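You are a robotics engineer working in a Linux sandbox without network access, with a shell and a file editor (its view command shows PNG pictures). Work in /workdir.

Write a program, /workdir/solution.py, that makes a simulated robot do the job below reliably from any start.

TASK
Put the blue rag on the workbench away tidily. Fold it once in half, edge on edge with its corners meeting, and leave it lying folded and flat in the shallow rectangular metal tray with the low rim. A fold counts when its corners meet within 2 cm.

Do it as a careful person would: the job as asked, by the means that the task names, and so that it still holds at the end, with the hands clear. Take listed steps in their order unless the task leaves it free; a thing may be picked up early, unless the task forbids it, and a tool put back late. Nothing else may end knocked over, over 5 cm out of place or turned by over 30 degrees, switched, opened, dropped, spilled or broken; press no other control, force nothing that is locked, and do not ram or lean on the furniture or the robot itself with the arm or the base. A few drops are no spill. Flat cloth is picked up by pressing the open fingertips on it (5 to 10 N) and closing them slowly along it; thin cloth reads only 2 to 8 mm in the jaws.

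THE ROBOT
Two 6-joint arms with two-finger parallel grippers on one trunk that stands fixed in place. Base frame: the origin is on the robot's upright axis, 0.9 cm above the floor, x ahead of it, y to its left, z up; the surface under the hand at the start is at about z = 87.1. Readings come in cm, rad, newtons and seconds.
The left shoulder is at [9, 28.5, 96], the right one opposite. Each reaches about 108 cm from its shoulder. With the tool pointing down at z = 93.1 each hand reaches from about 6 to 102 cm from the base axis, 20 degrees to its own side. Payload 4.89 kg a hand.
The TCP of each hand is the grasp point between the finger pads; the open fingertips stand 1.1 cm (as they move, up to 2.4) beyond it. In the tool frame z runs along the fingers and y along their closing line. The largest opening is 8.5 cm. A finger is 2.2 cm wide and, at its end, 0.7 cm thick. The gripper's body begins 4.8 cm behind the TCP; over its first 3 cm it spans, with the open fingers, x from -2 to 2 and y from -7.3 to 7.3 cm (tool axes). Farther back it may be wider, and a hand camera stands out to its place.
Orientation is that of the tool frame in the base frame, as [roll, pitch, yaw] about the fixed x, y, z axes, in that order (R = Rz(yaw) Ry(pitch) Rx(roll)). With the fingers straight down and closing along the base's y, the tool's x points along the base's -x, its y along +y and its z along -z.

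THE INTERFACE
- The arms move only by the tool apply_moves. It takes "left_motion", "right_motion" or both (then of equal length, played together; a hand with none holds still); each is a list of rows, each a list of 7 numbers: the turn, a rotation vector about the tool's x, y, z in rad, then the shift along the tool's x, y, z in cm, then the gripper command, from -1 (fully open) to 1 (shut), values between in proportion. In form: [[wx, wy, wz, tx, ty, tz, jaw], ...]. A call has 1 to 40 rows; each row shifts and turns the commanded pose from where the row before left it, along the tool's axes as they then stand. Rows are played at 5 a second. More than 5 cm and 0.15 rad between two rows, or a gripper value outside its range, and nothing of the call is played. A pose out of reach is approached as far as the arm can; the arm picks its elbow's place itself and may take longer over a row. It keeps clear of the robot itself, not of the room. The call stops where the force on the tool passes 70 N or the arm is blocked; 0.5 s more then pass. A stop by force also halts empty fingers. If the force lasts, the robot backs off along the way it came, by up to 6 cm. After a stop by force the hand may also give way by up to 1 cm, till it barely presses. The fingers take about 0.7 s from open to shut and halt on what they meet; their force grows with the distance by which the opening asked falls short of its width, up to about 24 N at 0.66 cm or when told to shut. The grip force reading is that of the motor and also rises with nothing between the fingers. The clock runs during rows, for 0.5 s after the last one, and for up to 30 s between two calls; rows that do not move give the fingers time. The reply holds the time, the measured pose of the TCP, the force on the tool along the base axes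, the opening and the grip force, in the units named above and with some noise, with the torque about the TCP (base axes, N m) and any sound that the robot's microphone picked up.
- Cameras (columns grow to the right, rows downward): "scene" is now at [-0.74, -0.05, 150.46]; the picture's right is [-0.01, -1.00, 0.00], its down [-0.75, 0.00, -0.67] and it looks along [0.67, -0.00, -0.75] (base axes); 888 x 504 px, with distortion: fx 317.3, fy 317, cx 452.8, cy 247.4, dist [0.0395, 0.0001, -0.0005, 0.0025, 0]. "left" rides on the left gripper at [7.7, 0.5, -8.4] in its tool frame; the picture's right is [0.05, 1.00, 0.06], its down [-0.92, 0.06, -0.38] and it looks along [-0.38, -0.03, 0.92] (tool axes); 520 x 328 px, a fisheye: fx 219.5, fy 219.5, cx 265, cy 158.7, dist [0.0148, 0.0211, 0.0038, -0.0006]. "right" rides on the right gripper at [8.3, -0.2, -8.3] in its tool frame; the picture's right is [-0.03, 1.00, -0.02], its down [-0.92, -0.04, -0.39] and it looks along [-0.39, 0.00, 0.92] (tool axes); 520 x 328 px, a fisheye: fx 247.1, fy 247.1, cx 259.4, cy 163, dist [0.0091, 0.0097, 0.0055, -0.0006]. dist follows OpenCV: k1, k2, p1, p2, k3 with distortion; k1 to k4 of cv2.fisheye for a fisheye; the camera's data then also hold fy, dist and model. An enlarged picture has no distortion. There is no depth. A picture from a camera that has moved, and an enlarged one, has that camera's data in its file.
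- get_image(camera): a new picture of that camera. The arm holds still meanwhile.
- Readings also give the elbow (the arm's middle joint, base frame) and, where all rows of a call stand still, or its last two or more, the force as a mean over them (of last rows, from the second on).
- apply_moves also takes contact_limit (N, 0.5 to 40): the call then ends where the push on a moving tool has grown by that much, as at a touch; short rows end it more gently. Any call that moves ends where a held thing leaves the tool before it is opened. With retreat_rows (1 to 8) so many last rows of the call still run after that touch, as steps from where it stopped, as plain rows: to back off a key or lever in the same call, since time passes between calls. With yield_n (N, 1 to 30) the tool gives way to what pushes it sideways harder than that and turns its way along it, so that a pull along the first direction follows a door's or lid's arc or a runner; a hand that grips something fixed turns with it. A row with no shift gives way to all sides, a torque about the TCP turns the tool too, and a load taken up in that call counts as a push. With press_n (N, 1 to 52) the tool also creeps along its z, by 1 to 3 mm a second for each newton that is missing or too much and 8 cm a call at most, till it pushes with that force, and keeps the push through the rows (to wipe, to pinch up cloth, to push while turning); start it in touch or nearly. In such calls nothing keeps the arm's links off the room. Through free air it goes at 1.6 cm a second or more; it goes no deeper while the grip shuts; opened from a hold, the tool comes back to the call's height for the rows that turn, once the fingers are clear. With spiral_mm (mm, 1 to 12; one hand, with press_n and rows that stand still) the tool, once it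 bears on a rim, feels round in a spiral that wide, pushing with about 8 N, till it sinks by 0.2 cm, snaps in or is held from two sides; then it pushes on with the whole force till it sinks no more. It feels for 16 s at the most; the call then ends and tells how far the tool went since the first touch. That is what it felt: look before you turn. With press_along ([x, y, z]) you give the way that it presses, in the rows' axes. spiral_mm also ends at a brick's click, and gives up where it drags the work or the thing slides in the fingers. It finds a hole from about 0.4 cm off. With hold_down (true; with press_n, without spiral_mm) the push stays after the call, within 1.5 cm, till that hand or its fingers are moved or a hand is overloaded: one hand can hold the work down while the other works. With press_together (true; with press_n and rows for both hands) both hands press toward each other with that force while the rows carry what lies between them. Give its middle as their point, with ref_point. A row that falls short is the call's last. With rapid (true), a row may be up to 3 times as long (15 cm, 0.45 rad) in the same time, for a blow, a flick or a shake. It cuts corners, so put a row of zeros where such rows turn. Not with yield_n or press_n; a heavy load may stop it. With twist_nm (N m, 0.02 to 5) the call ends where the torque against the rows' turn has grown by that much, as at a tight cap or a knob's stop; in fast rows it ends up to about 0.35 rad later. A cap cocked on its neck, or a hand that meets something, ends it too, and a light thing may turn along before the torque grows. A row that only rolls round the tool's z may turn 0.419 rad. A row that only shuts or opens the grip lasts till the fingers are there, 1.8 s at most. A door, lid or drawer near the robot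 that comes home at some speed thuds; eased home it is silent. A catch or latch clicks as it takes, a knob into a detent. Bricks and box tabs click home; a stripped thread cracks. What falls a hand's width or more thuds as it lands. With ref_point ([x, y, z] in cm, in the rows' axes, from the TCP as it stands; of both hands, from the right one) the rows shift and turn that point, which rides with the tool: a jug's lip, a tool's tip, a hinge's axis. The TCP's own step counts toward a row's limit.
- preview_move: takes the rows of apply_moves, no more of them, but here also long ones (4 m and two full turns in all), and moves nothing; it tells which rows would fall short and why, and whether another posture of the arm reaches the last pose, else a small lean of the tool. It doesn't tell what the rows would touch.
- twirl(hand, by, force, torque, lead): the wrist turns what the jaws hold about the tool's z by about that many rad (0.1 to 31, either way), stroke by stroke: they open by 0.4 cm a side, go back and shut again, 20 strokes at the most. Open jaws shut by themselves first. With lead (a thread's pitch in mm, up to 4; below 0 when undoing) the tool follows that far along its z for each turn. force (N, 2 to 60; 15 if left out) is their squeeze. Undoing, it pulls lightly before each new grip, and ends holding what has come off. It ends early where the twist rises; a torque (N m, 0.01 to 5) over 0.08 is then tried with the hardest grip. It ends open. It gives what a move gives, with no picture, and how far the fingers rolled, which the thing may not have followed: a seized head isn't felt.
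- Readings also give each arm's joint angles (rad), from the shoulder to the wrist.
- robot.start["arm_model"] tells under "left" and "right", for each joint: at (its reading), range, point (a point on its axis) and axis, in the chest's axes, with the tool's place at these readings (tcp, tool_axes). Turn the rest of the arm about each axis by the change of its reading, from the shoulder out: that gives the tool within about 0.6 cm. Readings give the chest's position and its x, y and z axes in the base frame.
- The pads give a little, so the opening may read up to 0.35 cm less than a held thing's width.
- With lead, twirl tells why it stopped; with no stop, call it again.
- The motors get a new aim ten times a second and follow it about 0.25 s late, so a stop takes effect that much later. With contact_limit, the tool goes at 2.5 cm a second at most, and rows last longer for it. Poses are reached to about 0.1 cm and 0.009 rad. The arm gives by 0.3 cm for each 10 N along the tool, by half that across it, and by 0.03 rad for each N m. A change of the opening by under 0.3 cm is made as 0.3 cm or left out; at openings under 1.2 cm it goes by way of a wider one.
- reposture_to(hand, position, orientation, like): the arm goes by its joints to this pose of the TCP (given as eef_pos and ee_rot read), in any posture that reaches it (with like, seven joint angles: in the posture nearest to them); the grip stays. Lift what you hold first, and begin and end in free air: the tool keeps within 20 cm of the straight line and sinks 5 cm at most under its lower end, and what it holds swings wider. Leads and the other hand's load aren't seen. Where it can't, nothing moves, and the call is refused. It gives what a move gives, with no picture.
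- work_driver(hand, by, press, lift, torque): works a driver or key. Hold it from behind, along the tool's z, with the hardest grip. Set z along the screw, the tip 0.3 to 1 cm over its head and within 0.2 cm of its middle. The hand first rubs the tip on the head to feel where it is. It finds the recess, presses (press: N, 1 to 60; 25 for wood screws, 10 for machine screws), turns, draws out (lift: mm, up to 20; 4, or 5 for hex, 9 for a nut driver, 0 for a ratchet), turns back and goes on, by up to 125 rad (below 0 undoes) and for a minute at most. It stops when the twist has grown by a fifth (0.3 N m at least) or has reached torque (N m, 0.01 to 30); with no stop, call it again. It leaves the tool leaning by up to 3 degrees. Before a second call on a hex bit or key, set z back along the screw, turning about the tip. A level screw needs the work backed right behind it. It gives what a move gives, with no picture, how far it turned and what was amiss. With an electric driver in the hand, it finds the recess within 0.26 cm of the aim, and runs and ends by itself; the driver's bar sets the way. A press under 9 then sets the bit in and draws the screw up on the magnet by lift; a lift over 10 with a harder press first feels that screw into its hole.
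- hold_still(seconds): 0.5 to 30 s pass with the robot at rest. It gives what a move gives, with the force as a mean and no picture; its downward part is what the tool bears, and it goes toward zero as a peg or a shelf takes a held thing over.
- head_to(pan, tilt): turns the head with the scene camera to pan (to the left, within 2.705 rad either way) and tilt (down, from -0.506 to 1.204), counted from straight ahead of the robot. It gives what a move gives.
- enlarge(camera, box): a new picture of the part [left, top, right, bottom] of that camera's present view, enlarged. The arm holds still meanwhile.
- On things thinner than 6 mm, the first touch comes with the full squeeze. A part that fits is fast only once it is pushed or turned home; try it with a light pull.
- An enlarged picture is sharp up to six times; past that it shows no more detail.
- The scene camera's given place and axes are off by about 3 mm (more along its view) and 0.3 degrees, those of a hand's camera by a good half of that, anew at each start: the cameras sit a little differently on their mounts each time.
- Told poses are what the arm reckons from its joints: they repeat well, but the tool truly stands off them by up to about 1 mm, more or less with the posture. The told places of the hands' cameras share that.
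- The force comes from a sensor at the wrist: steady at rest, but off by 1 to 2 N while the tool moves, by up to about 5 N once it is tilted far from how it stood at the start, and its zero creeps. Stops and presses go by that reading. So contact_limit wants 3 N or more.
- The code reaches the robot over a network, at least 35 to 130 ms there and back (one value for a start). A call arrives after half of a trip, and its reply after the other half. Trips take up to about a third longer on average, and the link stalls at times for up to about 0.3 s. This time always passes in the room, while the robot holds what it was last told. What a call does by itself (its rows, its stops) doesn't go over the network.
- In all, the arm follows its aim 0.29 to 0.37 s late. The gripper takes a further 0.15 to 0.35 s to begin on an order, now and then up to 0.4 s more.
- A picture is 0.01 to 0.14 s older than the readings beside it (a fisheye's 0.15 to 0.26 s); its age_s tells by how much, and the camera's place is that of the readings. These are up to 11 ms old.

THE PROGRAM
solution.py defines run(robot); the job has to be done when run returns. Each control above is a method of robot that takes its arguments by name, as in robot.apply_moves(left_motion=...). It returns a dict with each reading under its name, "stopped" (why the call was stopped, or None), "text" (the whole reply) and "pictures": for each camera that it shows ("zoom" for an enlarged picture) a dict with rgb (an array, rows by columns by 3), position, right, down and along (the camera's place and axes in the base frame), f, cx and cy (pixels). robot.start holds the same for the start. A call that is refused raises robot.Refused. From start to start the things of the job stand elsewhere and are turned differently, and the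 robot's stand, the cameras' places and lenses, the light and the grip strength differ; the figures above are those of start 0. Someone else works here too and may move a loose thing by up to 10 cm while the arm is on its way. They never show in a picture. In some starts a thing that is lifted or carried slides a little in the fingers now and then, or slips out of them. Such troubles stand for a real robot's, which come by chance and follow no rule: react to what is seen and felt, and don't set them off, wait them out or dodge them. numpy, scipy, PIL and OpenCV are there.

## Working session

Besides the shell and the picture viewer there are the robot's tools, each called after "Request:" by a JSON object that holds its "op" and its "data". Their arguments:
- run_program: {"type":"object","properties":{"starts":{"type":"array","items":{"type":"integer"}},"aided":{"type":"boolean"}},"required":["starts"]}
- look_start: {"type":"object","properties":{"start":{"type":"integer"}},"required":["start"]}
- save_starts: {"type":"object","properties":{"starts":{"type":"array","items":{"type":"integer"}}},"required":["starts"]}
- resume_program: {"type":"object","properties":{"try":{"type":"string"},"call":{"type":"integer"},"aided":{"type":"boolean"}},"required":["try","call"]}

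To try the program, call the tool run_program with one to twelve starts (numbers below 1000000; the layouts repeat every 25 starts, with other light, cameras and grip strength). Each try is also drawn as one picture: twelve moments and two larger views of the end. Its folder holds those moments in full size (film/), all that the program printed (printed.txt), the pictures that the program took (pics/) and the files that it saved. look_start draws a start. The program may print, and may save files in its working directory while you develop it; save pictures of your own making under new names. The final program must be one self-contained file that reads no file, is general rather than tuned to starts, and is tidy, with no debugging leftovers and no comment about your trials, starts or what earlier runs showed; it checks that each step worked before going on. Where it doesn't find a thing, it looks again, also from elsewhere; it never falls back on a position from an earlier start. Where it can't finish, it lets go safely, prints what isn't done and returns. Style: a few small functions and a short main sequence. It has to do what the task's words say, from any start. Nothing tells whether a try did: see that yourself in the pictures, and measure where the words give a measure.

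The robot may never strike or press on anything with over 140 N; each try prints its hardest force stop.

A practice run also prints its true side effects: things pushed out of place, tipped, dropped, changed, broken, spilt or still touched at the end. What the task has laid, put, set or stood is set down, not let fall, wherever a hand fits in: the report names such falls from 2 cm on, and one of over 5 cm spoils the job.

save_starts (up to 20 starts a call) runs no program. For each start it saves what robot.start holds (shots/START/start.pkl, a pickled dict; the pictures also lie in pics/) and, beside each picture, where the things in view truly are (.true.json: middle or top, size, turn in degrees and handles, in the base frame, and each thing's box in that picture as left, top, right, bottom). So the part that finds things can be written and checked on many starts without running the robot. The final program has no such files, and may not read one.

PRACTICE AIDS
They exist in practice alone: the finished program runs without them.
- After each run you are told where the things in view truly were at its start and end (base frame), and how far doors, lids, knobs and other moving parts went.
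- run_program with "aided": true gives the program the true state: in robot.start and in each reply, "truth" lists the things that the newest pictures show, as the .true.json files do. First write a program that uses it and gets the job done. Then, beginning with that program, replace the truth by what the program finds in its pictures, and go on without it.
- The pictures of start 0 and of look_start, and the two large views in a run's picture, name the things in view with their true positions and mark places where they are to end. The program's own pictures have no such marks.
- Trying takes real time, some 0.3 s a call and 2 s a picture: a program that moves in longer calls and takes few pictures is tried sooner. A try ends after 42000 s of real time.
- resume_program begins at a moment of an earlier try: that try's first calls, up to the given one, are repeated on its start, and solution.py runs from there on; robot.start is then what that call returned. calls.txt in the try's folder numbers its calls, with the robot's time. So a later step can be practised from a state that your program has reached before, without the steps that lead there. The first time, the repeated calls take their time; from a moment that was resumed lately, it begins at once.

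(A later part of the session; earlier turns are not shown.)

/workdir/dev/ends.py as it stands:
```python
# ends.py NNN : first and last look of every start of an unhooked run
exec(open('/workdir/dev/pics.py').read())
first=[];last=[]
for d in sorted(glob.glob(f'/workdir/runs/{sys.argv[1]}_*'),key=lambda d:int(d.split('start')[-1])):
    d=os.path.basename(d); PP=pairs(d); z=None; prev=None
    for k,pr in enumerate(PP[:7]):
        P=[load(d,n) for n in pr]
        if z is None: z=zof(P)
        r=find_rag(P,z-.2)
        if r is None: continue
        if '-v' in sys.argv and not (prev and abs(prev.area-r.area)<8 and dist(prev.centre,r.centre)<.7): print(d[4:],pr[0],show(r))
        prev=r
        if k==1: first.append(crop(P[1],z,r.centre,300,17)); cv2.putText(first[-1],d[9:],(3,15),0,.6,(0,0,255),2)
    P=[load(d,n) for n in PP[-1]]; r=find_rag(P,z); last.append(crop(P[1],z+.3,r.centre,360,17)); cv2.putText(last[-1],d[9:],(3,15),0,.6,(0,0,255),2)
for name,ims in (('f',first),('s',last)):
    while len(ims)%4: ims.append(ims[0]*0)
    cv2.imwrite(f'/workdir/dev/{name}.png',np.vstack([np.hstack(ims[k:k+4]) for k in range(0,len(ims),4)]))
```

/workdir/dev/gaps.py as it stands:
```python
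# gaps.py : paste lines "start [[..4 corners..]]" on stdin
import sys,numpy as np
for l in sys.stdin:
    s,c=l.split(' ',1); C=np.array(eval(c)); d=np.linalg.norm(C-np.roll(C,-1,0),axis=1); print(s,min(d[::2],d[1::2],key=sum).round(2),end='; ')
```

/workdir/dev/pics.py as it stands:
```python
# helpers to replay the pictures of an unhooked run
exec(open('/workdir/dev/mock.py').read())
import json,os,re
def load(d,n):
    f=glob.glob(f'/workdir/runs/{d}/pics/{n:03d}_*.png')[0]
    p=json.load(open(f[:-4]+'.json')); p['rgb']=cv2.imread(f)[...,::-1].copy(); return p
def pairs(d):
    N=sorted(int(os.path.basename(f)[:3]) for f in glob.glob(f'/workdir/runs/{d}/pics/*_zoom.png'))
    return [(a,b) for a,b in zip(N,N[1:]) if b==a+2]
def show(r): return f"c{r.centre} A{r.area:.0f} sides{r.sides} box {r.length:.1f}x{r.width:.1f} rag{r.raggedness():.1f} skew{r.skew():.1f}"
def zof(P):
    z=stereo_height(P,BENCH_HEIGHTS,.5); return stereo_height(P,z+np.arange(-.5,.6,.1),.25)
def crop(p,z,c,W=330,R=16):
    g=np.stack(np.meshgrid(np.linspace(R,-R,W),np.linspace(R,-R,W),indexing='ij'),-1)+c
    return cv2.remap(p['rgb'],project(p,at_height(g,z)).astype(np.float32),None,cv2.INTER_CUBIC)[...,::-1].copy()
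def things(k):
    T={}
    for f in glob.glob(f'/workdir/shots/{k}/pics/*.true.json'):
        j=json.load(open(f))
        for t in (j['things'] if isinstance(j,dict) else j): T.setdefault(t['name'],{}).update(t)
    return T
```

Request:
{"op": "run_program", "data": {"starts": [833487,888463,955214,774265,967591,834642,737868,821269,899695,846996,807097,892023], "aided": false}}

```text
start 833487: the program ran to its end; ended at 160 s after 91 calls; force stops 0; side effects: none; picture: runs/037_start833487/film.png
truly, at the start (base frame, cm): blue rag middle [78.7, 1.1, 87.6], its own corners [[66.2, -11.0, 87.5], [90.2, -11.3, 87.5], [90.2, 12.8, 87.5], [71.7, 6.4, 88.1]], 98% lying open; hatch lid pan top [68.2, -28.3, 87.5], turned -23.0 degrees; hatch lid pan middle [68.2, -28.3, 88.2], turned -23.0 degrees; rough welded bracket middle [77.3, 45.8, 88.0], turned 22.0 degrees; sander switch middle [90.1, 44.6, 91.6], turned to -0.0 degrees (shut 0.0, open 36.0); hand brush middle [102.8, -27.8, 91.3], turned 0.0 degrees
truly, at the end (base frame, cm): blue rag middle [67.9, -28.3, 88.0], its own corners [[81.7, -27.8, 87.9], [81.2, -27.8, 88.1], [59.6, -18.8, 87.9], [59.2, -19.0, 87.9]], 52% lying open; hatch lid pan top [68.2, -28.3, 87.5], turned -23.0 degrees; hatch lid pan middle [68.2, -28.3, 88.2], turned -23.0 degrees
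truly, parts that move: sander switch turns from 0 (shut) to 36 (open) degrees: -0 at the start, -0 to -0 on the way, -0 at the end; parts scale tare button slides from 0 (shut) to 2 (open) mm: -0 at the start, -0 to -0 on the way, -0 at the end; sanding disc turns from 0 (shut) to 360 (open) degrees: 0 at the start, 0 to 0 on the way, 0 at the end; right workbench drawer slides from 0 (shut) to 385 (open) mm: 0 at the start, 0 to 0 on the way, 0 at the end
The rag lies folded in the tray.

start 888463: the program ran to its end; ended at 140 s after 86 calls; force stops 0; side effects: none; picture: runs/037_start888463/film.png
truly, at the start (base frame, cm): blue rag middle [73.5, 1.1, 87.8], its own corners [[61.0, -11.1, 87.7], [73.3, 1.7, 87.9], [86.9, 10.6, 87.7], [63.1, 13.0, 87.8]], 86% lying open; hatch lid pan top [67.3, -31.5, 87.8], turned 65.0 degrees; hatch lid pan middle [67.3, -31.5, 88.4], turned 65.0 degrees; rough welded bracket middle [67.3, 38.8, 88.3], turned -29.0 degrees; rough welded bracket middle [73.0, 50.0, 88.3], turned 28.0 degrees
truly, at the end (base frame, cm): blue rag middle [66.6, -32.1, 88.3], its own corners [[56.0, -41.2, 88.3], [56.4, -40.5, 88.1], [67.1, -19.2, 88.3], [65.7, -19.6, 88.3]], 52% lying open; hatch lid pan top [67.3, -31.5, 87.8], turned 65.0 degrees; hatch lid pan middle [67.3, -31.5, 88.4], turned 65.0 degrees
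truly, parts that move: sanding disc turns from 0 (shut) to 360 (open) degrees: 0 at the start, 0 to 0 on the way, 0 at the end; sander switch turns from 0 (shut) to 36 (open) degrees: -0 at the start, -0 to -0 on the way, -0 at the end; parts scale tare button slides from 0 (shut) to 2 (open) mm: -0 at the start, -0 to -0 on the way, -0 at the end; right workbench drawer slides from 0 (shut) to 385 (open) mm: 0 at the start, 0 to 0 on the way, 0 at the end
The rag lies folded in the tray.

start 955214: the program ran to its end; ended at 148 s after 91 calls; force stops 0; side effects: none; picture: runs/037_start955214/film.png
truly, at the start (base frame, cm): blue rag middle [75.0, 5.5, 87.8], its own corners [[62.9, -6.8, 87.6], [86.0, -1.2, 87.6], [84.3, 9.0, 88.0], [63.5, 17.3, 87.7]], 86% lying open; hatch lid pan top [75.5, -24.1, 87.7], turned 11.0 degrees; rough welded bracket middle [68.0, 42.7, 88.2], turned 11.0 degrees; rough welded bracket middle [64.3, 56.2, 88.2], turned 38.0 degrees; hatch lid pan middle [75.5, -24.1, 88.3], turned 11.0 degrees; sander switch middle [78.7, 50.7, 91.8], turned to -0.0 degrees (shut 0.0, open 36.0); parts scale tare button middle [88.9, 24.0, 89.4], slid to -0.0 (shut 0.0, open 0.2); sanding disc middle [89.2, 52.0, 100.0], turned to 0.0 degrees (shut 0.0, open 360.0)
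truly, at the end (base frame, cm): blue rag middle [74.8, -24.0, 88.1], its own corners [[86.2, -16.3, 88.4], [85.4, -16.3, 88.5], [62.1, -20.8, 88.0], [63.3, -20.5, 88.0]], 52% lying open; hatch lid pan top [75.5, -24.1, 87.7], turned 11.0 degrees; hatch lid pan middle [75.5, -24.1, 88.3], turned 11.0 degrees; hand brush middle [99.7, -16.9, 91.4], turned 7.0 degrees; parts bin middle [101.5, -0.9, 93.8], turned -94.0 degrees
truly, parts that move: sander switch turns from 0 (shut) to 36 (open) degrees: -0 at the start, -0 to -0 on the way, -0 at the end; parts scale tare button slides from 0 (shut) to 2 (open) mm: -0 at the start, -0 to -0 on the way, -0 at the end; sanding disc turns from 0 (shut) to 360 (open) degrees: 0 at the start, 0 to 0 on the way, 0 at the end; right workbench drawer slides from 0 (shut) to 385 (open) mm: 0 at the start, 0 to 0 on the way, 0 at the end
The rag lies folded in the tray.

start 774265: the program ran to its end; ended at 102 s after 65 calls; force stops 0; side effects: none; picture: runs/037_start774265/film.png
truly, at the start (base frame, cm): blue rag middle [74.9, 5.1, 88.1], its own corners [[63.6, -8.3, 88.1], [87.4, -6.5, 88.1], [85.7, 17.6, 88.1], [61.9, 15.8, 88.2]], 100% lying open; hatch lid pan top [70.7, -27.7, 88.2], turned -163.0 degrees; hatch lid pan middle [70.7, -27.7, 88.8], turned -163.0 degrees; rough welded bracket middle [72.5, 41.4, 88.7], turned -30.0 degrees
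truly, at the end (base frame, cm): blue rag middle [70.4, -27.4, 88.7], its own corners [[81.0, -18.4, 88.6], [80.5, -18.4, 88.7], [57.4, -25.4, 88.6], [57.8, -25.3, 88.5]], 53% lying open; hatch lid pan top [70.7, -27.7, 88.2], turned -163.0 degrees; hatch lid pan middle [70.7, -27.7, 88.8], turned -163.0 degrees
truly, parts that move: parts scale tare button slides from 0 (shut) to 2 (open) mm: -0 at the start, -0 to -0 on the way, -0 at the end; sanding disc turns from 0 (shut) to 360 (open) degrees: 0 at the start, 0 to 0 on the way, 0 at the end; sander switch turns from 0 (shut) to 36 (open) degrees: -0 at the start, -0 to -0 on the way, -0 at the end; right workbench drawer slides from 0 (shut) to 385 (open) mm: 0 at the start, 0 to 0 on the way, 0 at the end
The rag lies folded in the tray.

start 967591: the program ran to its end; ended at 183 s after 108 calls; force stops 0; side effects: none; picture: runs/037_start967591/film.png
truly, at the start (base frame, cm): blue rag middle [71.7, 14.0, 88.5], its own corners [[62.2, -0.6, 88.4], [85.5, 4.6, 88.4], [80.2, 27.6, 88.4], [58.0, 23.1, 88.5]], 99% lying open; hatch lid pan top [65.2, -19.9, 88.5], turned 79.0 degrees; hatch lid pan middle [65.2, -19.9, 89.1], turned 79.0 degrees; rough welded bracket middle [58.1, 55.2, 89.0], turned 16.0 degrees
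truly, at the end (base frame, cm): blue rag middle [64.6, -20.1, 88.9], its own corners [[56.7, -31.1, 89.4], [56.8, -30.6, 88.9], [61.6, -7.9, 89.1], [61.4, -8.1, 89.3]], 51% lying open; hatch lid pan top [65.2, -19.9, 88.5], turned 79.0 degrees; hatch lid pan middle [65.2, -19.9, 89.1], turned 79.0 degrees
truly, parts that move: sanding disc turns from 0 (shut) to 360 (open) degrees: 0 at the start, 0 to 0 on the way, 0 at the end; sander switch turns from 0 (shut) to 36 (open) degrees: -0 at the start, -0 to -0 on the way, -0 at the end; parts scale tare button slides from 0 (shut) to 2 (open) mm: -0 at the start, -0 to -0 on the way, -0 at the end; right workbench drawer slides from 0 (shut) to 385 (open) mm: 0 at the start, 0 to 0 on the way, 0 at the end
The rag lies folded in the tray.

start 834642: the program ran to its end; ended at 222 s after 126 calls; force stops 0; side effects: none; picture: runs/037_start834642/film.png
truly, at the start (base frame, cm): blue rag middle [74.9, 0.5, 88.3], its own corners [[62.0, -11.1, 88.2], [84.5, -12.6, 88.3], [87.6, 10.9, 88.2], [63.8, 13.0, 88.3]], 100% lying open; hatch lid pan top [68.5, -26.4, 88.3], turned -95.0 degrees; hatch lid pan middle [68.5, -26.4, 88.9], turned -95.0 degrees; rough welded bracket middle [76.3, 41.5, 88.8], turned 35.0 degrees; rough welded bracket middle [70.2, 56.7, 88.8], turned -28.0 degrees; sander switch middle [87.4, 43.8, 92.4], turned to -0.0 degrees (shut 0.0, open 36.0)
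truly, at the end (base frame, cm): blue rag middle [68.2, -26.4, 88.7], its own corners [[61.4, -37.9, 89.1], [63.5, -14.4, 88.7], [63.4, -14.8, 88.9], [61.8, -37.7, 89.3]], 51% lying open; hatch lid pan top [68.5, -26.4, 88.3], turned -95.0 degrees; hatch lid pan middle [68.5, -26.4, 88.9], turned -95.0 degrees
truly, parts that move: sander switch turns from 0 (shut) to 36 (open) degrees: -0 at the start, -0 to -0 on the way, -0 at the end; parts scale tare button slides from 0 (shut) to 2 (open) mm: -0 at the start, -0 to -0 on the way, -0 at the end; sanding disc turns from 0 (shut) to 360 (open) degrees: 0 at the start, 0 to 0 on the way, 0 at the end; right workbench drawer slides from 0 (shut) to 385 (open) mm: 0 at the start, 0 to 0 on the way, 0 at the end
Setback: the fingers caught too little cloth
The rag lies folded in the tray.

start 737868: the program ran to its end; ended at 100 s after 65 calls; force stops 0; side effects: none; picture: runs/037_start737868/film.png
truly, at the start (base frame, cm): blue rag middle [75.6, -6.5, 87.7], its own corners [[62.8, -18.5, 87.7], [86.7, -19.4, 87.7], [87.9, 4.7, 87.7], [64.0, 5.7, 87.7]], 100% lying open; hatch lid pan top [64.8, -35.0, 87.8], turned -88.0 degrees; hatch lid pan middle [64.8, -35.0, 88.4], turned -88.0 degrees; rough welded bracket middle [70.0, 38.2, 88.2], turned -10.0 degrees; sander switch middle [87.9, 36.6, 91.9], turned to -0.0 degrees (shut 0.0, open 36.0)
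truly, at the end (base frame, cm): blue rag middle [64.1, -35.1, 88.3], its own corners [[58.8, -47.6, 88.3], [59.2, -47.9, 88.1], [57.5, -23.9, 88.4], [58.4, -23.5, 88.4]], 53% lying open; hatch lid pan top [64.8, -35.0, 87.8], turned -88.0 degrees; hatch lid pan middle [64.8, -35.0, 88.4], turned -88.0 degrees
truly, parts that move: sander switch turns from 0 (shut) to 36 (open) degrees: -0 at the start, -0 to -0 on the way, -0 at the end; sanding disc turns from 0 (shut) to 360 (open) degrees: 0 at the start, 0 to 0 on the way, 0 at the end; parts scale tare button slides from 0 (shut) to 2 (open) mm: -0 at the start, -0 to -0 on the way, -0 at the end; right workbench drawer slides from 0 (shut) to 385 (open) mm: 0 at the start, 0 to 0 on the way, 0 at the end
The rag lies folded in the tray.

start 821269: the program ran to its end; ended at 174 s after 104 calls; force stops 0; side effects: none; picture: runs/037_start821269/film.png
truly, at the start (base frame, cm): blue rag middle [74.0, 7.6, 89.4], its own corners [[63.6, -6.1, 89.1], [87.2, -2.1, 89.1], [77.7, 18.8, 89.1], [62.0, 18.0, 89.1]], 91% lying open; hatch lid pan top [71.1, -22.7, 89.2], turned -88.0 degrees; rough welded bracket middle [65.5, 44.0, 89.6], turned 36.0 degrees; hatch lid pan middle [71.1, -22.7, 89.8], turned -88.0 degrees; sander switch middle [82.5, 51.2, 93.3], turned to -0.0 degrees (shut 0.0, open 36.0); rough welded bracket middle [64.8, 63.6, 89.6], turned -43.0 degrees; sanding disc middle [93.0, 52.1, 101.5], turned to 0.0 degrees (shut 0.0, open 360.0); parts scale tare button middle [91.8, 20.8, 90.9], slid to -0.0 (shut 0.0, open 0.2)
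truly, at the end (base frame, cm): blue rag middle [70.6, -23.1, 89.6], its own corners [[65.3, -35.9, 89.6], [65.7, -35.3, 89.5], [64.7, -12.0, 89.6], [64.2, -12.2, 90.0]], 51% lying open; hatch lid pan top [71.1, -22.7, 89.2], turned -88.0 degrees; hatch lid pan middle [71.1, -22.7, 89.8], turned -88.0 degrees; hand brush middle [100.9, -18.7, 92.9], turned 5.0 degrees
truly, parts that move: sander switch turns from 0 (shut) to 36 (open) degrees: -0 at the start, -0 to -0 on the way, -0 at the end; sanding disc turns from 0 (shut) to 360 (open) degrees: 0 at the start, 0 to 0 on the way, 0 at the end; parts scale tare button slides from 0 (shut) to 2 (open) mm: -0 at the start, -0 to -0 on the way, -0 at the end; right workbench drawer slides from 0 (shut) to 385 (open) mm: 0 at the start, 0 to 0 on the way, 0 at the end
Setback: the fingers caught too little cloth
The rag lies folded in the tray.

start 899695: the program ran to its end; ended at 112 s after 66 calls; force stops 0; side effects: none; picture: runs/037_start899695/film.png
truly, at the start (base frame, cm): blue rag middle [72.8, -5.6, 88.0], its own corners [[59.7, -17.2, 88.0], [83.5, -18.8, 88.0], [85.4, 5.2, 88.0], [61.6, 6.9, 88.1]], 100% lying open; hatch lid pan top [62.8, -38.4, 88.1], turned -36.0 degrees; hatch lid pan middle [62.8, -38.4, 88.7], turned -36.0 degrees; rough welded bracket middle [68.3, 38.2, 88.6], turned 2.0 degrees; sander switch middle [86.3, 37.1, 92.2], turned to -0.0 degrees (shut 0.0, open 36.0)
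truly, at the end (base frame, cm): blue rag middle [63.1, -38.5, 88.5], its own corners [[76.8, -41.2, 88.4], [76.3, -40.8, 88.6], [56.5, -27.0, 88.4], [57.2, -27.2, 88.4]], 53% lying open; hatch lid pan top [62.8, -38.4, 88.1], turned -36.0 degrees; hatch lid pan middle [62.8, -38.4, 88.7], turned -36.0 degrees
truly, parts that move: sander switch turns from 0 (shut) to 36 (open) degrees: -0 at the start, -0 to -0 on the way, -0 at the end; sanding disc turns from 0 (shut) to 360 (open) degrees: 0 at the start, 0 to 0 on the way, 0 at the end; parts scale tare button slides from 0 (shut) to 2 (open) mm: -0 at the start, -0 to -0 on the way, -0 at the end; right workbench drawer slides from 0 (shut) to 385 (open) mm: 0 at the start, 0 to 0 on the way, 0 at the end
The rag lies folded in the tray.

start 846996: the program ran to its end; ended at 146 s after 86 calls; force stops 0; side effects: none; picture: runs/037_start846996/film.png
truly, at the start (base frame, cm): blue rag middle [74.8, 3.8, 87.5], its own corners [[63.7, -9.5, 87.5], [87.5, -7.6, 87.5], [85.2, 16.3, 87.5], [62.0, 14.4, 87.5]], 100% lying open; hatch lid pan top [74.7, -27.0, 87.5], turned -1.0 degrees; hatch lid pan middle [74.7, -27.0, 88.2], turned -1.0 degrees; rough welded bracket middle [71.0, 44.6, 88.0], turned 76.0 degrees
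truly, at the end (base frame, cm): blue rag middle [74.0, -26.9, 88.0], its own corners [[86.4, -21.3, 88.2], [86.4, -21.3, 88.4], [62.4, -20.9, 88.0], [62.8, -21.4, 87.9]], 52% lying open; hatch lid pan top [74.7, -27.0, 87.5], turned -1.0 degrees; hatch lid pan middle [74.7, -27.0, 88.2], turned -1.0 degrees; hand brush middle [99.3, -16.9, 91.3], turned 6.0 degrees
truly, parts that move: sanding disc turns from 0 (shut) to 360 (open) degrees: 0 at the start, 0 to 0 on the way, 0 at the end; sander switch turns from 0 (shut) to 36 (open) degrees: -0 at the start, -0 to -0 on the way, -0 at the end; parts scale tare button slides from 0 (shut) to 2 (open) mm: -0 at the start, -0 to -0 on the way, -0 at the end; right workbench drawer slides from 0 (shut) to 385 (open) mm: 0 at the start, 0 to 0 on the way, 0 at the end
The rag lies folded in the tray.

start 807097: the program ran to its end; ended at 140 s after 86 calls; force stops 0; side effects: none; picture: runs/037_start807097/film.png
truly, at the start (base frame, cm): blue rag middle [72.7, -0.8, 87.9], its own corners [[62.9, -14.2, 88.2], [84.3, -12.6, 87.9], [83.7, 11.6, 87.8], [59.9, 9.7, 87.9]], 98% lying open; hatch lid pan top [71.1, -29.4, 87.9], turned -9.0 degrees; rough welded bracket middle [73.1, 38.6, 88.4], turned -12.0 degrees; hatch lid pan middle [71.1, -29.4, 88.6], turned -9.0 degrees; sander switch middle [82.2, 43.4, 92.0], turned to -0.0 degrees (shut 0.0, open 36.0); rough welded bracket middle [71.6, 56.6, 88.4], turned -26.0 degrees; sanding disc middle [92.8, 43.9, 100.3], turned to 0.0 degrees (shut 0.0, open 360.0); parts scale tare button middle [93.3, 22.2, 89.7], slid to -0.0 (shut 0.0, open 0.2)
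truly, at the end (base frame, cm): blue rag middle [71.0, -29.8, 88.3], its own corners [[83.9, -25.1, 88.5], [83.8, -26.8, 88.5], [60.0, -22.9, 88.3], [60.9, -22.4, 88.2]], 51% lying open; hatch lid pan top [71.1, -29.4, 87.9], turned -9.0 degrees; hatch lid pan middle [71.1, -29.4, 88.6], turned -9.0 degrees; hand brush middle [97.7, -20.9, 91.6], turned 2.0 degrees
truly, parts that move: sander switch turns from 0 (shut) to 36 (open) degrees: -0 at the start, -0 to -0 on the way, -0 at the end; sanding disc turns from 0 (shut) to 360 (open) degrees: 0 at the start, 0 to 0 on the way, 0 at the end; parts scale tare button slides from 0 (shut) to 2 (open) mm: -0 at the start, -0 to -0 on the way, -0 at the end; right workbench drawer slides from 0 (shut) to 385 (open) mm: 0 at the start, 0 to 0 on the way, 0 at the end
The rag lies folded in the tray.

start 892023: the program ran to its end; ended at 143 s after 92 calls; force stops 0; side effects: none; picture: runs/037_start892023/film.png
truly, at the start (base frame, cm): blue rag middle [74.2, 17.1, 87.5], its own corners [[68.3, 16.6, 87.4], [87.4, 6.3, 87.4], [83.5, 30.2, 87.3], [60.1, 25.6, 87.4]], 89% lying open; hatch lid pan top [74.2, -14.0, 87.4], turned 110.0 degrees; rough welded bracket middle [58.4, 54.9, 87.9], turned 0.0 degrees; sander switch middle [77.0, 61.5, 91.5], turned to -0.0 degrees (shut 0.0, open 36.0); rough welded bracket middle [58.1, 73.7, 87.9], turned 71.0 degrees; hatch lid pan middle [74.2, -14.0, 88.0], turned 110.0 degrees; sanding disc middle [87.4, 63.5, 99.7], turned to 0.0 degrees (shut 0.0, open 360.0)
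truly, at the end (base frame, cm): blue rag middle [74.1, -14.2, 88.0], its own corners [[73.2, -28.2, 88.2], [73.4, -27.2, 87.9], [65.0, -5.3, 88.3], [64.5, -5.7, 88.4]], 52% lying open; hatch lid pan top [74.2, -14.0, 87.4], turned 110.0 degrees; hatch lid pan middle [74.2, -14.0, 88.0], turned 110.0 degrees; hand brush middle [102.9, -7.6, 91.1], turned 11.0 degrees; parts bin middle [103.8, 6.5, 93.5], turned -68.0 degrees
truly, parts that move: sander switch turns from 0 (shut) to 36 (open) degrees: -0 at the start, -0 to -0 on the way, -0 at the end; sanding disc turns from 0 (shut) to 360 (open) degrees: 0 at the start, 0 to 0 on the way, 0 at the end; parts scale tare button slides from 0 (shut) to 2 (open) mm: -0 at the start, -0 to -0 on the way, -0 at the end; right workbench drawer slides from 0 (shut) to 385 (open) mm: 0 at the start, 0 to 0 on the way, 0 at the end
The rag lies folded in the tray.
```

```bash
cd /workdir && export OMP_NUM_THREADS=1; python3 dev/gaps.py <<'E'
833487 [[81.7,-27.8,87.9],[81.2,-27.8,88.1],[59.6,-18.8,87.9],[59.2,-19.0,87.9]]
888463 [[56.0,-41.2,88.3],[56.4,-40.5,88.1],[67.1,-19.2,88.3],[65.7,-19.6,88.3]]
955214 [[86.2,-16.3,88.4],[85.4,-16.3,88.5],[62.1,-20.8,88.0],[63.3,-20.5,88.0]]
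774265 [[81.0,-18.4,88.6],[80.5,-18.4,88.7],[57.4,-25.4,88.6],[57.8,-25.3,88.5]]
967591 [[56.7,-31.1,89.4],[56.8,-30.6,88.9],[61.6,-7.9,89.1],[61.4,-8.1,89.3]]
834642 [[61.4,-37.9,89.1],[63.5,-14.4,88.7],[63.4,-14.8,88.9],[61.8,-37.7,89.3]]
737868 [[58.8,-47.6,88.3],[59.2,-47.9,88.1],[57.5,-23.9,88.4],[58.4,-23.5,88.4]]
821269 [[65.3,-35.9,89.6],[65.7,-35.3,89.5],[64.7,-12.0,89.6],[64.2,-12.2,90.0]]
899695 [[76.8,-41.2,88.4],[76.3,-40.8,88.6],[56.5,-27.0,88.4],[57.2,-27.2,88.4]]
846996 [[86.4,-21.3,88.2],[86.4,-21.3,88.4],[62.4,-20.9,88.0],[62.8,-21.4,87.9]]
807097 [[83.9,-25.1,88.5],[83.8,-26.8,88.5],[60.0,-22.9,88.3],[60.9,-22.4,88.2]]
892023 [[73.2,-28.2,88.2],[73.4,-27.2,87.9],[65.0,-5.3,88.3],[64.5,-5.7,88.4]]
E
python3 dev/ends.py 037; python3 -c "
import cv2;a=cv2.imread('dev/s.png');cv2.imwrite('dev/s.png',cv2.resize(a,None,fx=.8,fy=.8,interpolation=cv2.INTER_AREA))"
```

```text
833487 [0.54 0.45]; 888463 [0.83 1.46]; 955214 [0.81 1.24]; 774265 [0.51 0.42]; 967591 [0.71 0.35]; 834642 [0.46 0.49]; 737868 [0.54 0.98]; 821269 [0.73 0.67]; 899695 [0.67 0.73]; 846996 [0.2  0.65]; 807097 [1.7  1.03]; 892023 [1.06 0.65]; 
```

View /workdir/dev/s.png

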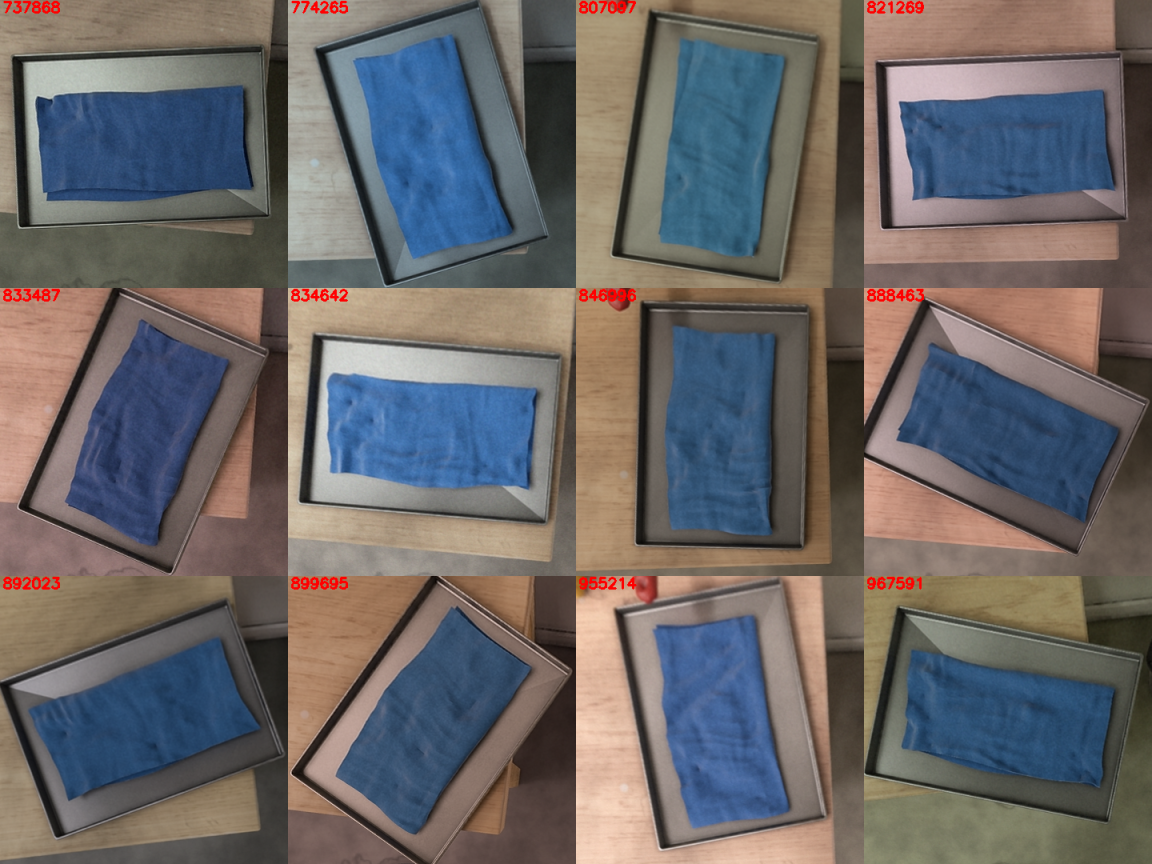

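Request:
{"op": "run_program", "data": {"starts": [797874,987625,837126,879352,949603,744379,923205,834506,753732,796733,778859,884785], "aided": false}}

```text
start 797874: the program ran to its end; ended at 106 s after 65 calls; force stops 0; side effects: none; picture: runs/038_start797874/film.png
truly, at the start (base frame, cm): blue rag middle [79.3, 6.0, 87.4], its own corners [[67.8, -7.2, 87.4], [91.7, -5.8, 87.5], [90.4, 18.3, 87.4], [66.6, 16.9, 87.5]], 100% lying open; hatch lid pan top [78.4, -23.2, 87.5], turned -87.0 degrees; rough welded bracket middle [75.8, 43.8, 88.0], turned -29.0 degrees; hatch lid pan middle [78.4, -23.2, 88.2], turned -87.0 degrees; rough welded bracket middle [68.9, 58.4, 88.0], turned -13.0 degrees; sander switch middle [87.2, 50.1, 91.6], turned to -0.0 degrees (shut 0.0, open 36.0)
truly, at the end (base frame, cm): blue rag middle [78.1, -23.7, 87.9], its own corners [[72.5, -36.5, 88.0], [72.7, -35.9, 87.8], [72.7, -11.8, 88.1], [71.9, -12.4, 88.2]], 52% lying open; hatch lid pan top [78.4, -23.2, 87.5], turned -87.0 degrees; hatch lid pan middle [78.4, -23.2, 88.2], turned -87.0 degrees; hand brush middle [105.5, -19.5, 91.2], turned 5.0 degrees
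truly, parts that move: sander switch turns from 0 (shut) to 36 (open) degrees: -0 at the start, -0 to -0 on the way, -0 at the end; parts scale tare button slides from 0 (shut) to 2 (open) mm: -0 at the start, -0 to -0 on the way, -0 at the end; sanding disc turns from 0 (shut) to 360 (open) degrees: 0 at the start, 0 to 0 on the way, 0 at the end; right workbench drawer slides from 0 (shut) to 385 (open) mm: 0 at the start, 0 to 0 on the way, 0 at the end
The rag lies folded in the tray.

start 987625: the program ran to its end; ended at 114 s after 65 calls; force stops 0; side effects: none; picture: runs/038_start987625/film.png
truly, at the start (base frame, cm): blue rag middle [72.2, 10.3, 87.1], its own corners [[61.4, -3.4, 87.1], [85.2, -0.8, 87.2], [82.7, 23.3, 87.1], [58.9, 20.6, 87.2]], 100% lying open; hatch lid pan top [75.8, -22.5, 87.2], turned -3.0 degrees; rough welded bracket middle [59.8, 48.4, 87.7], turned 4.0 degrees; sander switch middle [77.8, 54.8, 91.3], turned to -0.0 degrees (shut 0.0, open 36.0); sanding disc middle [88.3, 56.2, 99.6], turned to 0.0 degrees (shut 0.0, open 360.0); rough welded bracket middle [66.5, 67.4, 87.7], turned 44.0 degrees; hatch lid pan middle [75.8, -22.5, 87.9], turned -3.0 degrees; parts scale tare button middle [89.2, 21.2, 89.0], slid to -0.0 (shut 0.0, open 0.2); parts scale middle [97.9, 26.6, 88.0], turned -91.0 degrees
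truly, at the end (base frame, cm): blue rag middle [75.4, -22.5, 87.7], its own corners [[88.3, -17.2, 87.6], [87.7, -17.1, 87.7], [63.6, -16.7, 87.6], [64.2, -16.5, 87.5]], 52% lying open; hatch lid pan top [75.8, -22.5, 87.2], turned -3.0 degrees; hatch lid pan middle [75.8, -22.5, 87.9], turned -3.0 degrees; hand brush middle [99.7, -14.1, 90.9], turned 7.0 degrees; parts bin middle [100.4, 1.1, 93.3], turned -90.0 degrees
truly, parts that move: sander switch turns from 0 (shut) to 36 (open) degrees: -0 at the start, -0 to -0 on the way, -0 at the end; sanding disc turns from 0 (shut) to 360 (open) degrees: 0 at the start, 0 to 0 on the way, 0 at the end; parts scale tare button slides from 0 (shut) to 2 (open) mm: -0 at the start, -0 to -0 on the way, -0 at the end; right workbench drawer slides from 0 (shut) to 385 (open) mm: 0 at the start, 0 to 0 on the way, 0 at the end
The rag lies folded in the tray.

start 837126: the program ran to its end; ended at 96 s after 65 calls; force stops 0; side effects: none; picture: runs/038_start837126/film.png
truly, at the start (base frame, cm): blue rag middle [73.1, -4.6, 88.0], its own corners [[60.1, -16.3, 88.0], [83.9, -17.7, 88.0], [85.6, 6.4, 88.0], [61.7, 7.8, 88.1]], 100% lying open; hatch lid pan top [70.7, -35.1, 88.1], turned -10.0 degrees; hatch lid pan middle [70.7, -35.1, 88.7], turned -10.0 degrees; rough welded bracket middle [66.9, 36.2, 88.6], turned -19.0 degrees; rough welded bracket middle [77.5, 45.0, 88.6], turned 5.0 degrees
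truly, at the end (base frame, cm): blue rag middle [70.7, -34.7, 88.5], its own corners [[84.3, -31.3, 88.4], [83.5, -31.1, 88.6], [59.8, -27.2, 88.4], [60.5, -27.1, 88.4]], 52% lying open; hatch lid pan top [70.7, -35.1, 88.1], turned -10.0 degrees; hatch lid pan middle [70.7, -35.1, 88.7], turned -10.0 degrees; hand brush middle [96.2, -31.0, 91.8], turned -2.0 degrees
truly, parts that move: sander switch turns from 0 (shut) to 36 (open) degrees: -0 at the start, -0 to -0 on the way, -0 at the end; sanding disc turns from 0 (shut) to 360 (open) degrees: 0 at the start, 0 to 0 on the way, 0 at the end; parts scale tare button slides from 0 (shut) to 2 (open) mm: -0 at the start, -0 to -0 on the way, -0 at the end; right workbench drawer slides from 0 (shut) to 385 (open) mm: 0 at the start, 0 to 0 on the way, 0 at the end
The rag lies folded in the tray.

start 879352: the program ran to its end; ended at 146 s after 86 calls; force stops 0; side effects: none; picture: runs/038_start879352/film.png
truly, at the start (base frame, cm): blue rag middle [72.5, 2.1, 88.4], its own corners [[61.8, -9.9, 88.3], [85.6, -8.1, 88.3], [73.9, -0.9, 88.8], [61.1, 14.2, 88.3]], 80% lying open; hatch lid pan top [74.3, -24.0, 88.3], turned -11.0 degrees; rough welded bracket middle [71.9, 42.2, 88.8], turned -20.0 degrees; hatch lid pan middle [74.3, -24.0, 89.0], turned -11.0 degrees; rough welded bracket middle [63.0, 53.7, 88.8], turned -31.0 degrees; sander switch middle [80.1, 47.5, 92.4], turned to -0.0 degrees (shut 0.0, open 36.0); sanding disc middle [90.7, 48.6, 100.7], turned to 0.0 degrees (shut 0.0, open 360.0); parts scale tare button middle [93.2, 21.9, 90.1], slid to -0.0 (shut 0.0, open 0.2)
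truly, at the end (base frame, cm): blue rag middle [74.2, -24.0, 88.8], its own corners [[87.8, -20.6, 89.1], [86.9, -20.3, 89.2], [63.3, -16.8, 88.7], [64.8, -16.3, 88.7]], 52% lying open; hatch lid pan top [74.3, -24.0, 88.3], turned -11.0 degrees; hatch lid pan middle [74.3, -24.0, 89.0], turned -11.0 degrees; hand brush middle [99.4, -14.0, 92.1], turned 6.0 degrees
truly, parts that move: sander switch turns from 0 (shut) to 36 (open) degrees: -0 at the start, -0 to -0 on the way, -0 at the end; sanding disc turns from 0 (shut) to 360 (open) degrees: 0 at the start, 0 to 0 on the way, 0 at the end; parts scale tare button slides from 0 (shut) to 2 (open) mm: -0 at the start, -0 to -0 on the way, -0 at the end; right workbench drawer slides from 0 (shut) to 385 (open) mm: 0 at the start, 0 to 0 on the way, 0 at the end
The rag lies folded in the tray.

start 949603: the program ran to its end; ended at 111 s after 65 calls; force stops 0; side effects: none; picture: runs/038_start949603/film.png
truly, at the start (base frame, cm): blue rag middle [74.3, 13.7, 89.0], its own corners [[63.7, -0.2, 89.0], [87.4, 2.9, 89.1], [84.5, 26.9, 89.0], [60.8, 23.7, 89.1]], 100% lying open; hatch lid pan top [78.0, -17.4, 89.1], turned 3.0 degrees; rough welded bracket middle [67.9, 53.4, 89.6], turned -12.0 degrees; sander switch middle [79.0, 58.3, 93.2], turned to -0.0 degrees (shut 0.0, open 36.0); rough welded bracket middle [66.8, 67.5, 89.6], turned 13.0 degrees; hatch lid pan middle [78.0, -17.4, 89.8], turned 3.0 degrees; sanding disc middle [89.4, 59.9, 101.5], turned to 0.0 degrees (shut 0.0, open 360.0); parts scale tare button middle [96.8, 20.3, 90.9], slid to -0.0 (shut 0.0, open 0.2)
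truly, at the end (base frame, cm): blue rag middle [77.8, -17.0, 89.6], its own corners [[90.3, -10.8, 89.4], [89.6, -10.6, 89.6], [65.5, -12.1, 89.5], [66.2, -11.9, 89.4]], 53% lying open; hatch lid pan top [78.0, -17.4, 89.1], turned 3.0 degrees; hatch lid pan middle [78.0, -17.4, 89.8], turned 3.0 degrees; hand brush middle [102.0, -7.4, 92.8], turned 9.0 degrees; parts bin middle [105.6, 7.1, 95.2], turned -85.0 degrees
truly, parts that move: sander switch turns from 0 (shut) to 36 (open) degrees: -0 at the start, -0 to -0 on the way, -0 at the end; sanding disc turns from 0 (shut) to 360 (open) degrees: 0 at the start, 0 to 0 on the way, 0 at the end; parts scale tare button slides from 0 (shut) to 2 (open) mm: -0 at the start, -0 to -0 on the way, -0 at the end; right workbench drawer slides from 0 (shut) to 385 (open) mm: 0 at the start, 0 to 0 on the way, 0 at the end
The rag lies folded in the tray.

start 744379: the program ran to its end; ended at 182 s after 108 calls; force stops 0; side effects: none; picture: runs/038_start744379/film.png
truly, at the start (base frame, cm): blue rag middle [73.4, -2.1, 87.8], its own corners [[62.1, -14.3, 87.5], [80.1, -15.7, 87.5], [85.8, 7.6, 87.5], [62.2, 9.9, 87.6]], 92% lying open; hatch lid pan top [75.2, -28.2, 87.6], turned 7.0 degrees; hatch lid pan middle [75.2, -28.2, 88.3], turned 7.0 degrees; rough welded bracket middle [74.3, 38.4, 88.1], turned 31.0 degrees; rough welded bracket middle [66.3, 55.1, 88.1], turned -12.0 degrees; sander switch middle [83.9, 42.2, 91.7], turned to -0.0 degrees (shut 0.0, open 36.0)
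truly, at the end (base frame, cm): blue rag middle [75.2, -28.1, 88.1], its own corners [[86.5, -21.1, 88.5], [86.0, -21.2, 88.6], [63.1, -24.1, 88.1], [63.5, -23.7, 87.9]], 51% lying open; hatch lid pan top [75.2, -28.2, 87.6], turned 7.0 degrees; hatch lid pan middle [75.2, -28.2, 88.3], turned 7.0 degrees; hand brush middle [99.5, -20.5, 91.3], turned 2.0 degrees
truly, parts that move: sander switch turns from 0 (shut) to 36 (open) degrees: -0 at the start, -0 to -0 on the way, -0 at the end; parts scale tare button slides from 0 (shut) to 2 (open) mm: -0 at the start, -0 to -0 on the way, -0 at the end; sanding disc turns from 0 (shut) to 360 (open) degrees: 0 at the start, 0 to 0 on the way, 0 at the end; right workbench drawer slides from 0 (shut) to 385 (open) mm: 0 at the start, 0 to 0 on the way, 0 at the end
The rag lies folded in the tray.

start 923205: the program ran to its end; ended at 150 s after 90 calls; force stops 0; side effects: none; picture: runs/038_start923205/film.png
truly, at the start (base frame, cm): blue rag middle [75.7, 1.4, 88.6], its own corners [[65.4, -12.8, 88.5], [77.9, 4.0, 89.5], [87.2, 12.9, 88.5], [63.4, 11.3, 88.6]], 85% lying open; hatch lid pan top [68.8, -31.9, 88.6], turned 80.0 degrees; rough welded bracket middle [70.3, 39.2, 89.1], turned 55.0 degrees; sander switch middle [83.6, 44.9, 92.7], turned to -0.0 degrees (shut 0.0, open 36.0); rough welded bracket middle [65.8, 56.3, 89.1], turned 47.0 degrees; hatch lid pan middle [68.8, -31.9, 89.2], turned 80.0 degrees; sanding disc middle [94.1, 45.9, 100.9], turned to 0.0 degrees (shut 0.0, open 360.0)
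truly, at the end (base frame, cm): blue rag middle [68.5, -31.9, 89.0], its own corners [[60.9, -43.3, 89.2], [60.7, -42.8, 89.1], [65.4, -19.3, 89.2], [64.5, -20.1, 89.3]], 52% lying open; hatch lid pan top [68.8, -31.9, 88.6], turned 80.0 degrees; hatch lid pan middle [68.8, -31.9, 89.2], turned 80.0 degrees
truly, parts that move: sander switch turns from 0 (shut) to 36 (open) degrees: -0 at the start, -0 to -0 on the way, -0 at the end; sanding disc turns from 0 (shut) to 360 (open) degrees: 0 at the start, 0 to 0 on the way, 0 at the end; parts scale tare button slides from 0 (shut) to 2 (open) mm: -0 at the start, -0 to -0 on the way, -0 at the end; right workbench drawer slides from 0 (shut) to 385 (open) mm: 0 at the start, 0 to 0 on the way, 0 at the end
The rag lies folded in the tray.

start 834506: the program ran to its end; ended at 108 s after 65 calls; force stops 0; side effects: none; picture: runs/038_start834506/film.png
truly, at the start (base frame, cm): blue rag middle [79.9, -0.1, 89.0], its own corners [[67.8, -12.8, 89.0], [91.7, -12.3, 89.1], [91.5, 11.8, 89.0], [67.6, 11.4, 89.1]], 100% lying open; hatch lid pan top [76.0, -33.2, 89.1], turned -74.0 degrees; rough welded bracket middle [75.8, 39.1, 89.6], turned 35.0 degrees; sander switch middle [89.6, 43.6, 93.2], turned to -0.0 degrees (shut 0.0, open 36.0); rough welded bracket middle [74.8, 56.7, 89.6], turned -11.0 degrees; hatch lid pan middle [76.0, -33.2, 89.8], turned -74.0 degrees; parts scale tare button middle [96.7, 6.9, 90.9], slid to -0.0 (shut 0.0, open 0.2); sanding disc middle [100.2, 44.1, 101.5], turned to 0.0 degrees (shut 0.0, open 360.0)
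truly, at the end (base frame, cm): blue rag middle [76.1, -34.0, 89.5], its own corners [[73.9, -47.9, 89.5], [73.7, -47.0, 89.4], [67.9, -23.8, 89.5], [67.2, -24.7, 89.6]], 52% lying open; hatch lid pan top [76.0, -33.2, 89.1], turned -74.0 degrees; hatch lid pan middle [76.0, -33.2, 89.8], turned -74.0 degrees; hand brush middle [104.9, -28.0, 92.8], turned 2.0 degrees
truly, parts that move: sander switch turns from 0 (shut) to 36 (open) degrees: -0 at the start, -0 to -0 on the way, -0 at the end; parts scale tare button slides from 0 (shut) to 2 (open) mm: -0 at the start, -0 to -0 on the way, -0 at the end; sanding disc turns from 0 (shut) to 360 (open) degrees: 0 at the start, 0 to 0 on the way, 0 at the end; right workbench drawer slides from 0 (shut) to 385 (open) mm: 0 at the start, 0 to 0 on the way, 0 at the end
The rag lies folded in the tray.

start 753732: the program ran to its end; ended at 718 s after 397 calls; force stops 0; side effects: none; picture: runs/038_start753732/film.png
truly, at the start (base frame, cm): blue rag middle [75.0, 11.3, 87.4], its own corners [[64.6, -1.9, 87.3], [88.3, 1.5, 87.3], [79.4, 11.0, 87.5], [62.5, 22.2, 87.4]], 86% lying open; hatch lid pan top [77.2, -22.4, 87.4], turned 3.0 degrees; rough welded bracket middle [66.4, 53.8, 87.8], turned 42.0 degrees; sander switch middle [78.2, 56.6, 91.5], turned to -0.0 degrees (shut 0.0, open 36.0); hatch lid pan middle [77.2, -22.4, 88.0], turned 3.0 degrees; rough welded bracket middle [61.5, 67.8, 87.8], turned -33.0 degrees; sanding disc middle [88.6, 58.6, 99.7], turned to 0.0 degrees (shut 0.0, open 360.0)
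truly, at the end (base frame, cm): blue rag middle [77.2, -22.3, 88.0], its own corners [[66.0, -17.2, 87.7], [88.7, -17.6, 87.7], [87.9, -16.1, 87.7], [65.7, -17.1, 88.9]], 50% lying open; hatch lid pan top [77.2, -22.4, 87.4], turned 3.0 degrees; hatch lid pan middle [77.2, -22.4, 88.0], turned 3.0 degrees; hand brush middle [103.4, -11.9, 91.1], turned 10.0 degrees
truly, parts that move: sander switch turns from 0 (shut) to 36 (open) degrees: -0 at the start, -0 to -0 on the way, -0 at the end; sanding disc turns from 0 (shut) to 360 (open) degrees: 0 at the start, 0 to 0 on the way, 0 at the end; parts scale tare button slides from 0 (shut) to 2 (open) mm: -0 at the start, -0 to -0 on the way, -0 at the end; right workbench drawer slides from 0 (shut) to 385 (open) mm: 0 at the start, 0 to 0 on the way, 0 at the end
Setback: the fingers caught too little cloth
The rag lies folded in the tray.

start 796733: the program ran to its end; ended at 111 s after 70 calls; force stops 0; side effects: none; picture: runs/038_start796733/film.png
truly, at the start (base frame, cm): blue rag middle [78.8, 13.6, 88.1], its own corners [[68.2, -0.4, 88.1], [91.9, 2.7, 88.1], [89.0, 26.7, 88.1], [65.3, 23.7, 88.2]], 100% lying open; hatch lid pan top [83.1, -13.7, 88.2], turned 10.0 degrees; rough welded bracket middle [70.8, 51.0, 88.7], turned 75.0 degrees; hatch lid pan middle [83.1, -13.7, 88.8], turned 10.0 degrees; rough welded bracket middle [70.4, 67.2, 88.7], turned 46.0 degrees; sander switch middle [83.6, 58.1, 92.3], turned to -0.0 degrees (shut 0.0, open 36.0)
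truly, at the end (base frame, cm): blue rag middle [82.9, -13.4, 88.6], its own corners [[94.3, -5.3, 88.5], [93.6, -5.4, 88.7], [70.0, -10.2, 88.6], [70.7, -10.0, 88.5]], 53% lying open; hatch lid pan top [83.1, -13.7, 88.2], turned 10.0 degrees; hatch lid pan middle [83.1, -13.7, 88.8], turned 10.0 degrees; hand brush middle [106.1, -3.5, 91.9], turned 8.0 degrees
truly, parts that move: sander switch turns from 0 (shut) to 36 (open) degrees: -0 at the start, -0 to -0 on the way, -0 at the end; parts scale tare button slides from 0 (shut) to 2 (open) mm: -0 at the start, -0 to -0 on the way, -0 at the end; sanding disc turns from 0 (shut) to 360 (open) degrees: 0 at the start, 0 to 0 on the way, 0 at the end; right workbench drawer slides from 0 (shut) to 385 (open) mm: 0 at the start, 0 to 0 on the way, 0 at the end
The rag lies folded in the tray.

start 778859: the program ran to its end; ended at 99 s after 65 calls; force stops 0; side effects: none; picture: runs/038_start778859/film.png
truly, at the start (base frame, cm): blue rag middle [78.0, 1.3, 87.8], its own corners [[65.9, -11.3, 87.8], [89.8, -11.0, 87.8], [89.6, 13.2, 87.8], [65.7, 12.8, 87.8]], 100% lying open; hatch lid pan top [73.4, -28.9, 87.9], turned -79.0 degrees; hatch lid pan middle [73.4, -28.9, 88.5], turned -79.0 degrees; rough welded bracket middle [70.4, 36.5, 88.3], turned 64.0 degrees; rough welded bracket middle [79.5, 51.2, 88.3], turned -23.0 degrees; sander switch middle [87.8, 45.0, 92.0], turned to -0.0 degrees (shut 0.0, open 36.0)
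truly, at the end (base frame, cm): blue rag middle [72.9, -29.0, 88.4], its own corners [[69.5, -42.6, 88.4], [69.6, -42.0, 88.2], [65.5, -18.2, 88.4], [64.9, -18.8, 88.5]], 53% lying open; hatch lid pan top [73.4, -28.9, 87.9], turned -79.0 degrees; hatch lid pan middle [73.4, -28.9, 88.5], turned -79.0 degrees; hand brush middle [103.0, -24.7, 91.6], turned 2.0 degrees
truly, parts that move: sander switch turns from 0 (shut) to 36 (open) degrees: -0 at the start, -0 to -0 on the way, -0 at the end; parts scale tare button slides from 0 (shut) to 2 (open) mm: -0 at the start, -0 to -0 on the way, -0 at the end; sanding disc turns from 0 (shut) to 360 (open) degrees: 0 at the start, 0 to 0 on the way, 0 at the end; right workbench drawer slides from 0 (shut) to 385 (open) mm: 0 at the start, 0 to 0 on the way, 0 at the end
The rag lies folded in the tray.

start 884785: the program ran to its end; ended at 420 s after 247 calls; force stops 0; side effects: none; picture: runs/038_start884785/film.png
truly, at the start (base frame, cm): blue rag middle [79.9, 8.3, 87.8], its own corners [[71.1, -7.0, 87.5], [93.9, 0.4, 87.5], [86.4, 23.1, 87.5], [67.3, 16.8, 87.6]], 93% lying open; hatch lid pan top [84.1, -25.2, 87.6], turned 7.0 degrees; rough welded bracket middle [67.1, 45.3, 88.1], turned 48.0 degrees; hatch lid pan middle [84.1, -25.2, 88.2], turned 7.0 degrees; rough welded bracket middle [74.6, 56.7, 88.1], turned -14.0 degrees; sander switch middle [85.2, 50.5, 91.7], turned to -0.0 degrees (shut 0.0, open 36.0); parts scale tare button middle [95.6, 21.3, 89.4], slid to -0.0 (shut 0.0, open 0.2)
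truly, at the end (base frame, cm): blue rag middle [83.0, -25.4, 88.1], its own corners [[70.7, -21.7, 88.5], [93.4, -18.4, 87.9], [93.1, -18.3, 88.1], [70.6, -21.4, 89.0]], 50% lying open; hatch lid pan top [84.1, -25.2, 87.6], turned 7.0 degrees; hatch lid pan middle [84.1, -25.2, 88.2], turned 7.0 degrees; hand brush middle [108.1, -17.1, 91.3], turned 8.0 degrees
truly, parts that move: sander switch turns from 0 (shut) to 36 (open) degrees: -0 at the start, -0 to -0 on the way, -0 at the end; parts scale tare button slides from 0 (shut) to 2 (open) mm: -0 at the start, -0 to -0 on the way, -0 at the end; sanding disc turns from 0 (shut) to 360 (open) degrees: 0 at the start, 0 to 0 on the way, 0 at the end; right workbench drawer slides from 0 (shut) to 385 (open) mm: 0 at the start, 0 to 0 on the way, 0 at the end
The rag lies folded in the tray.
```

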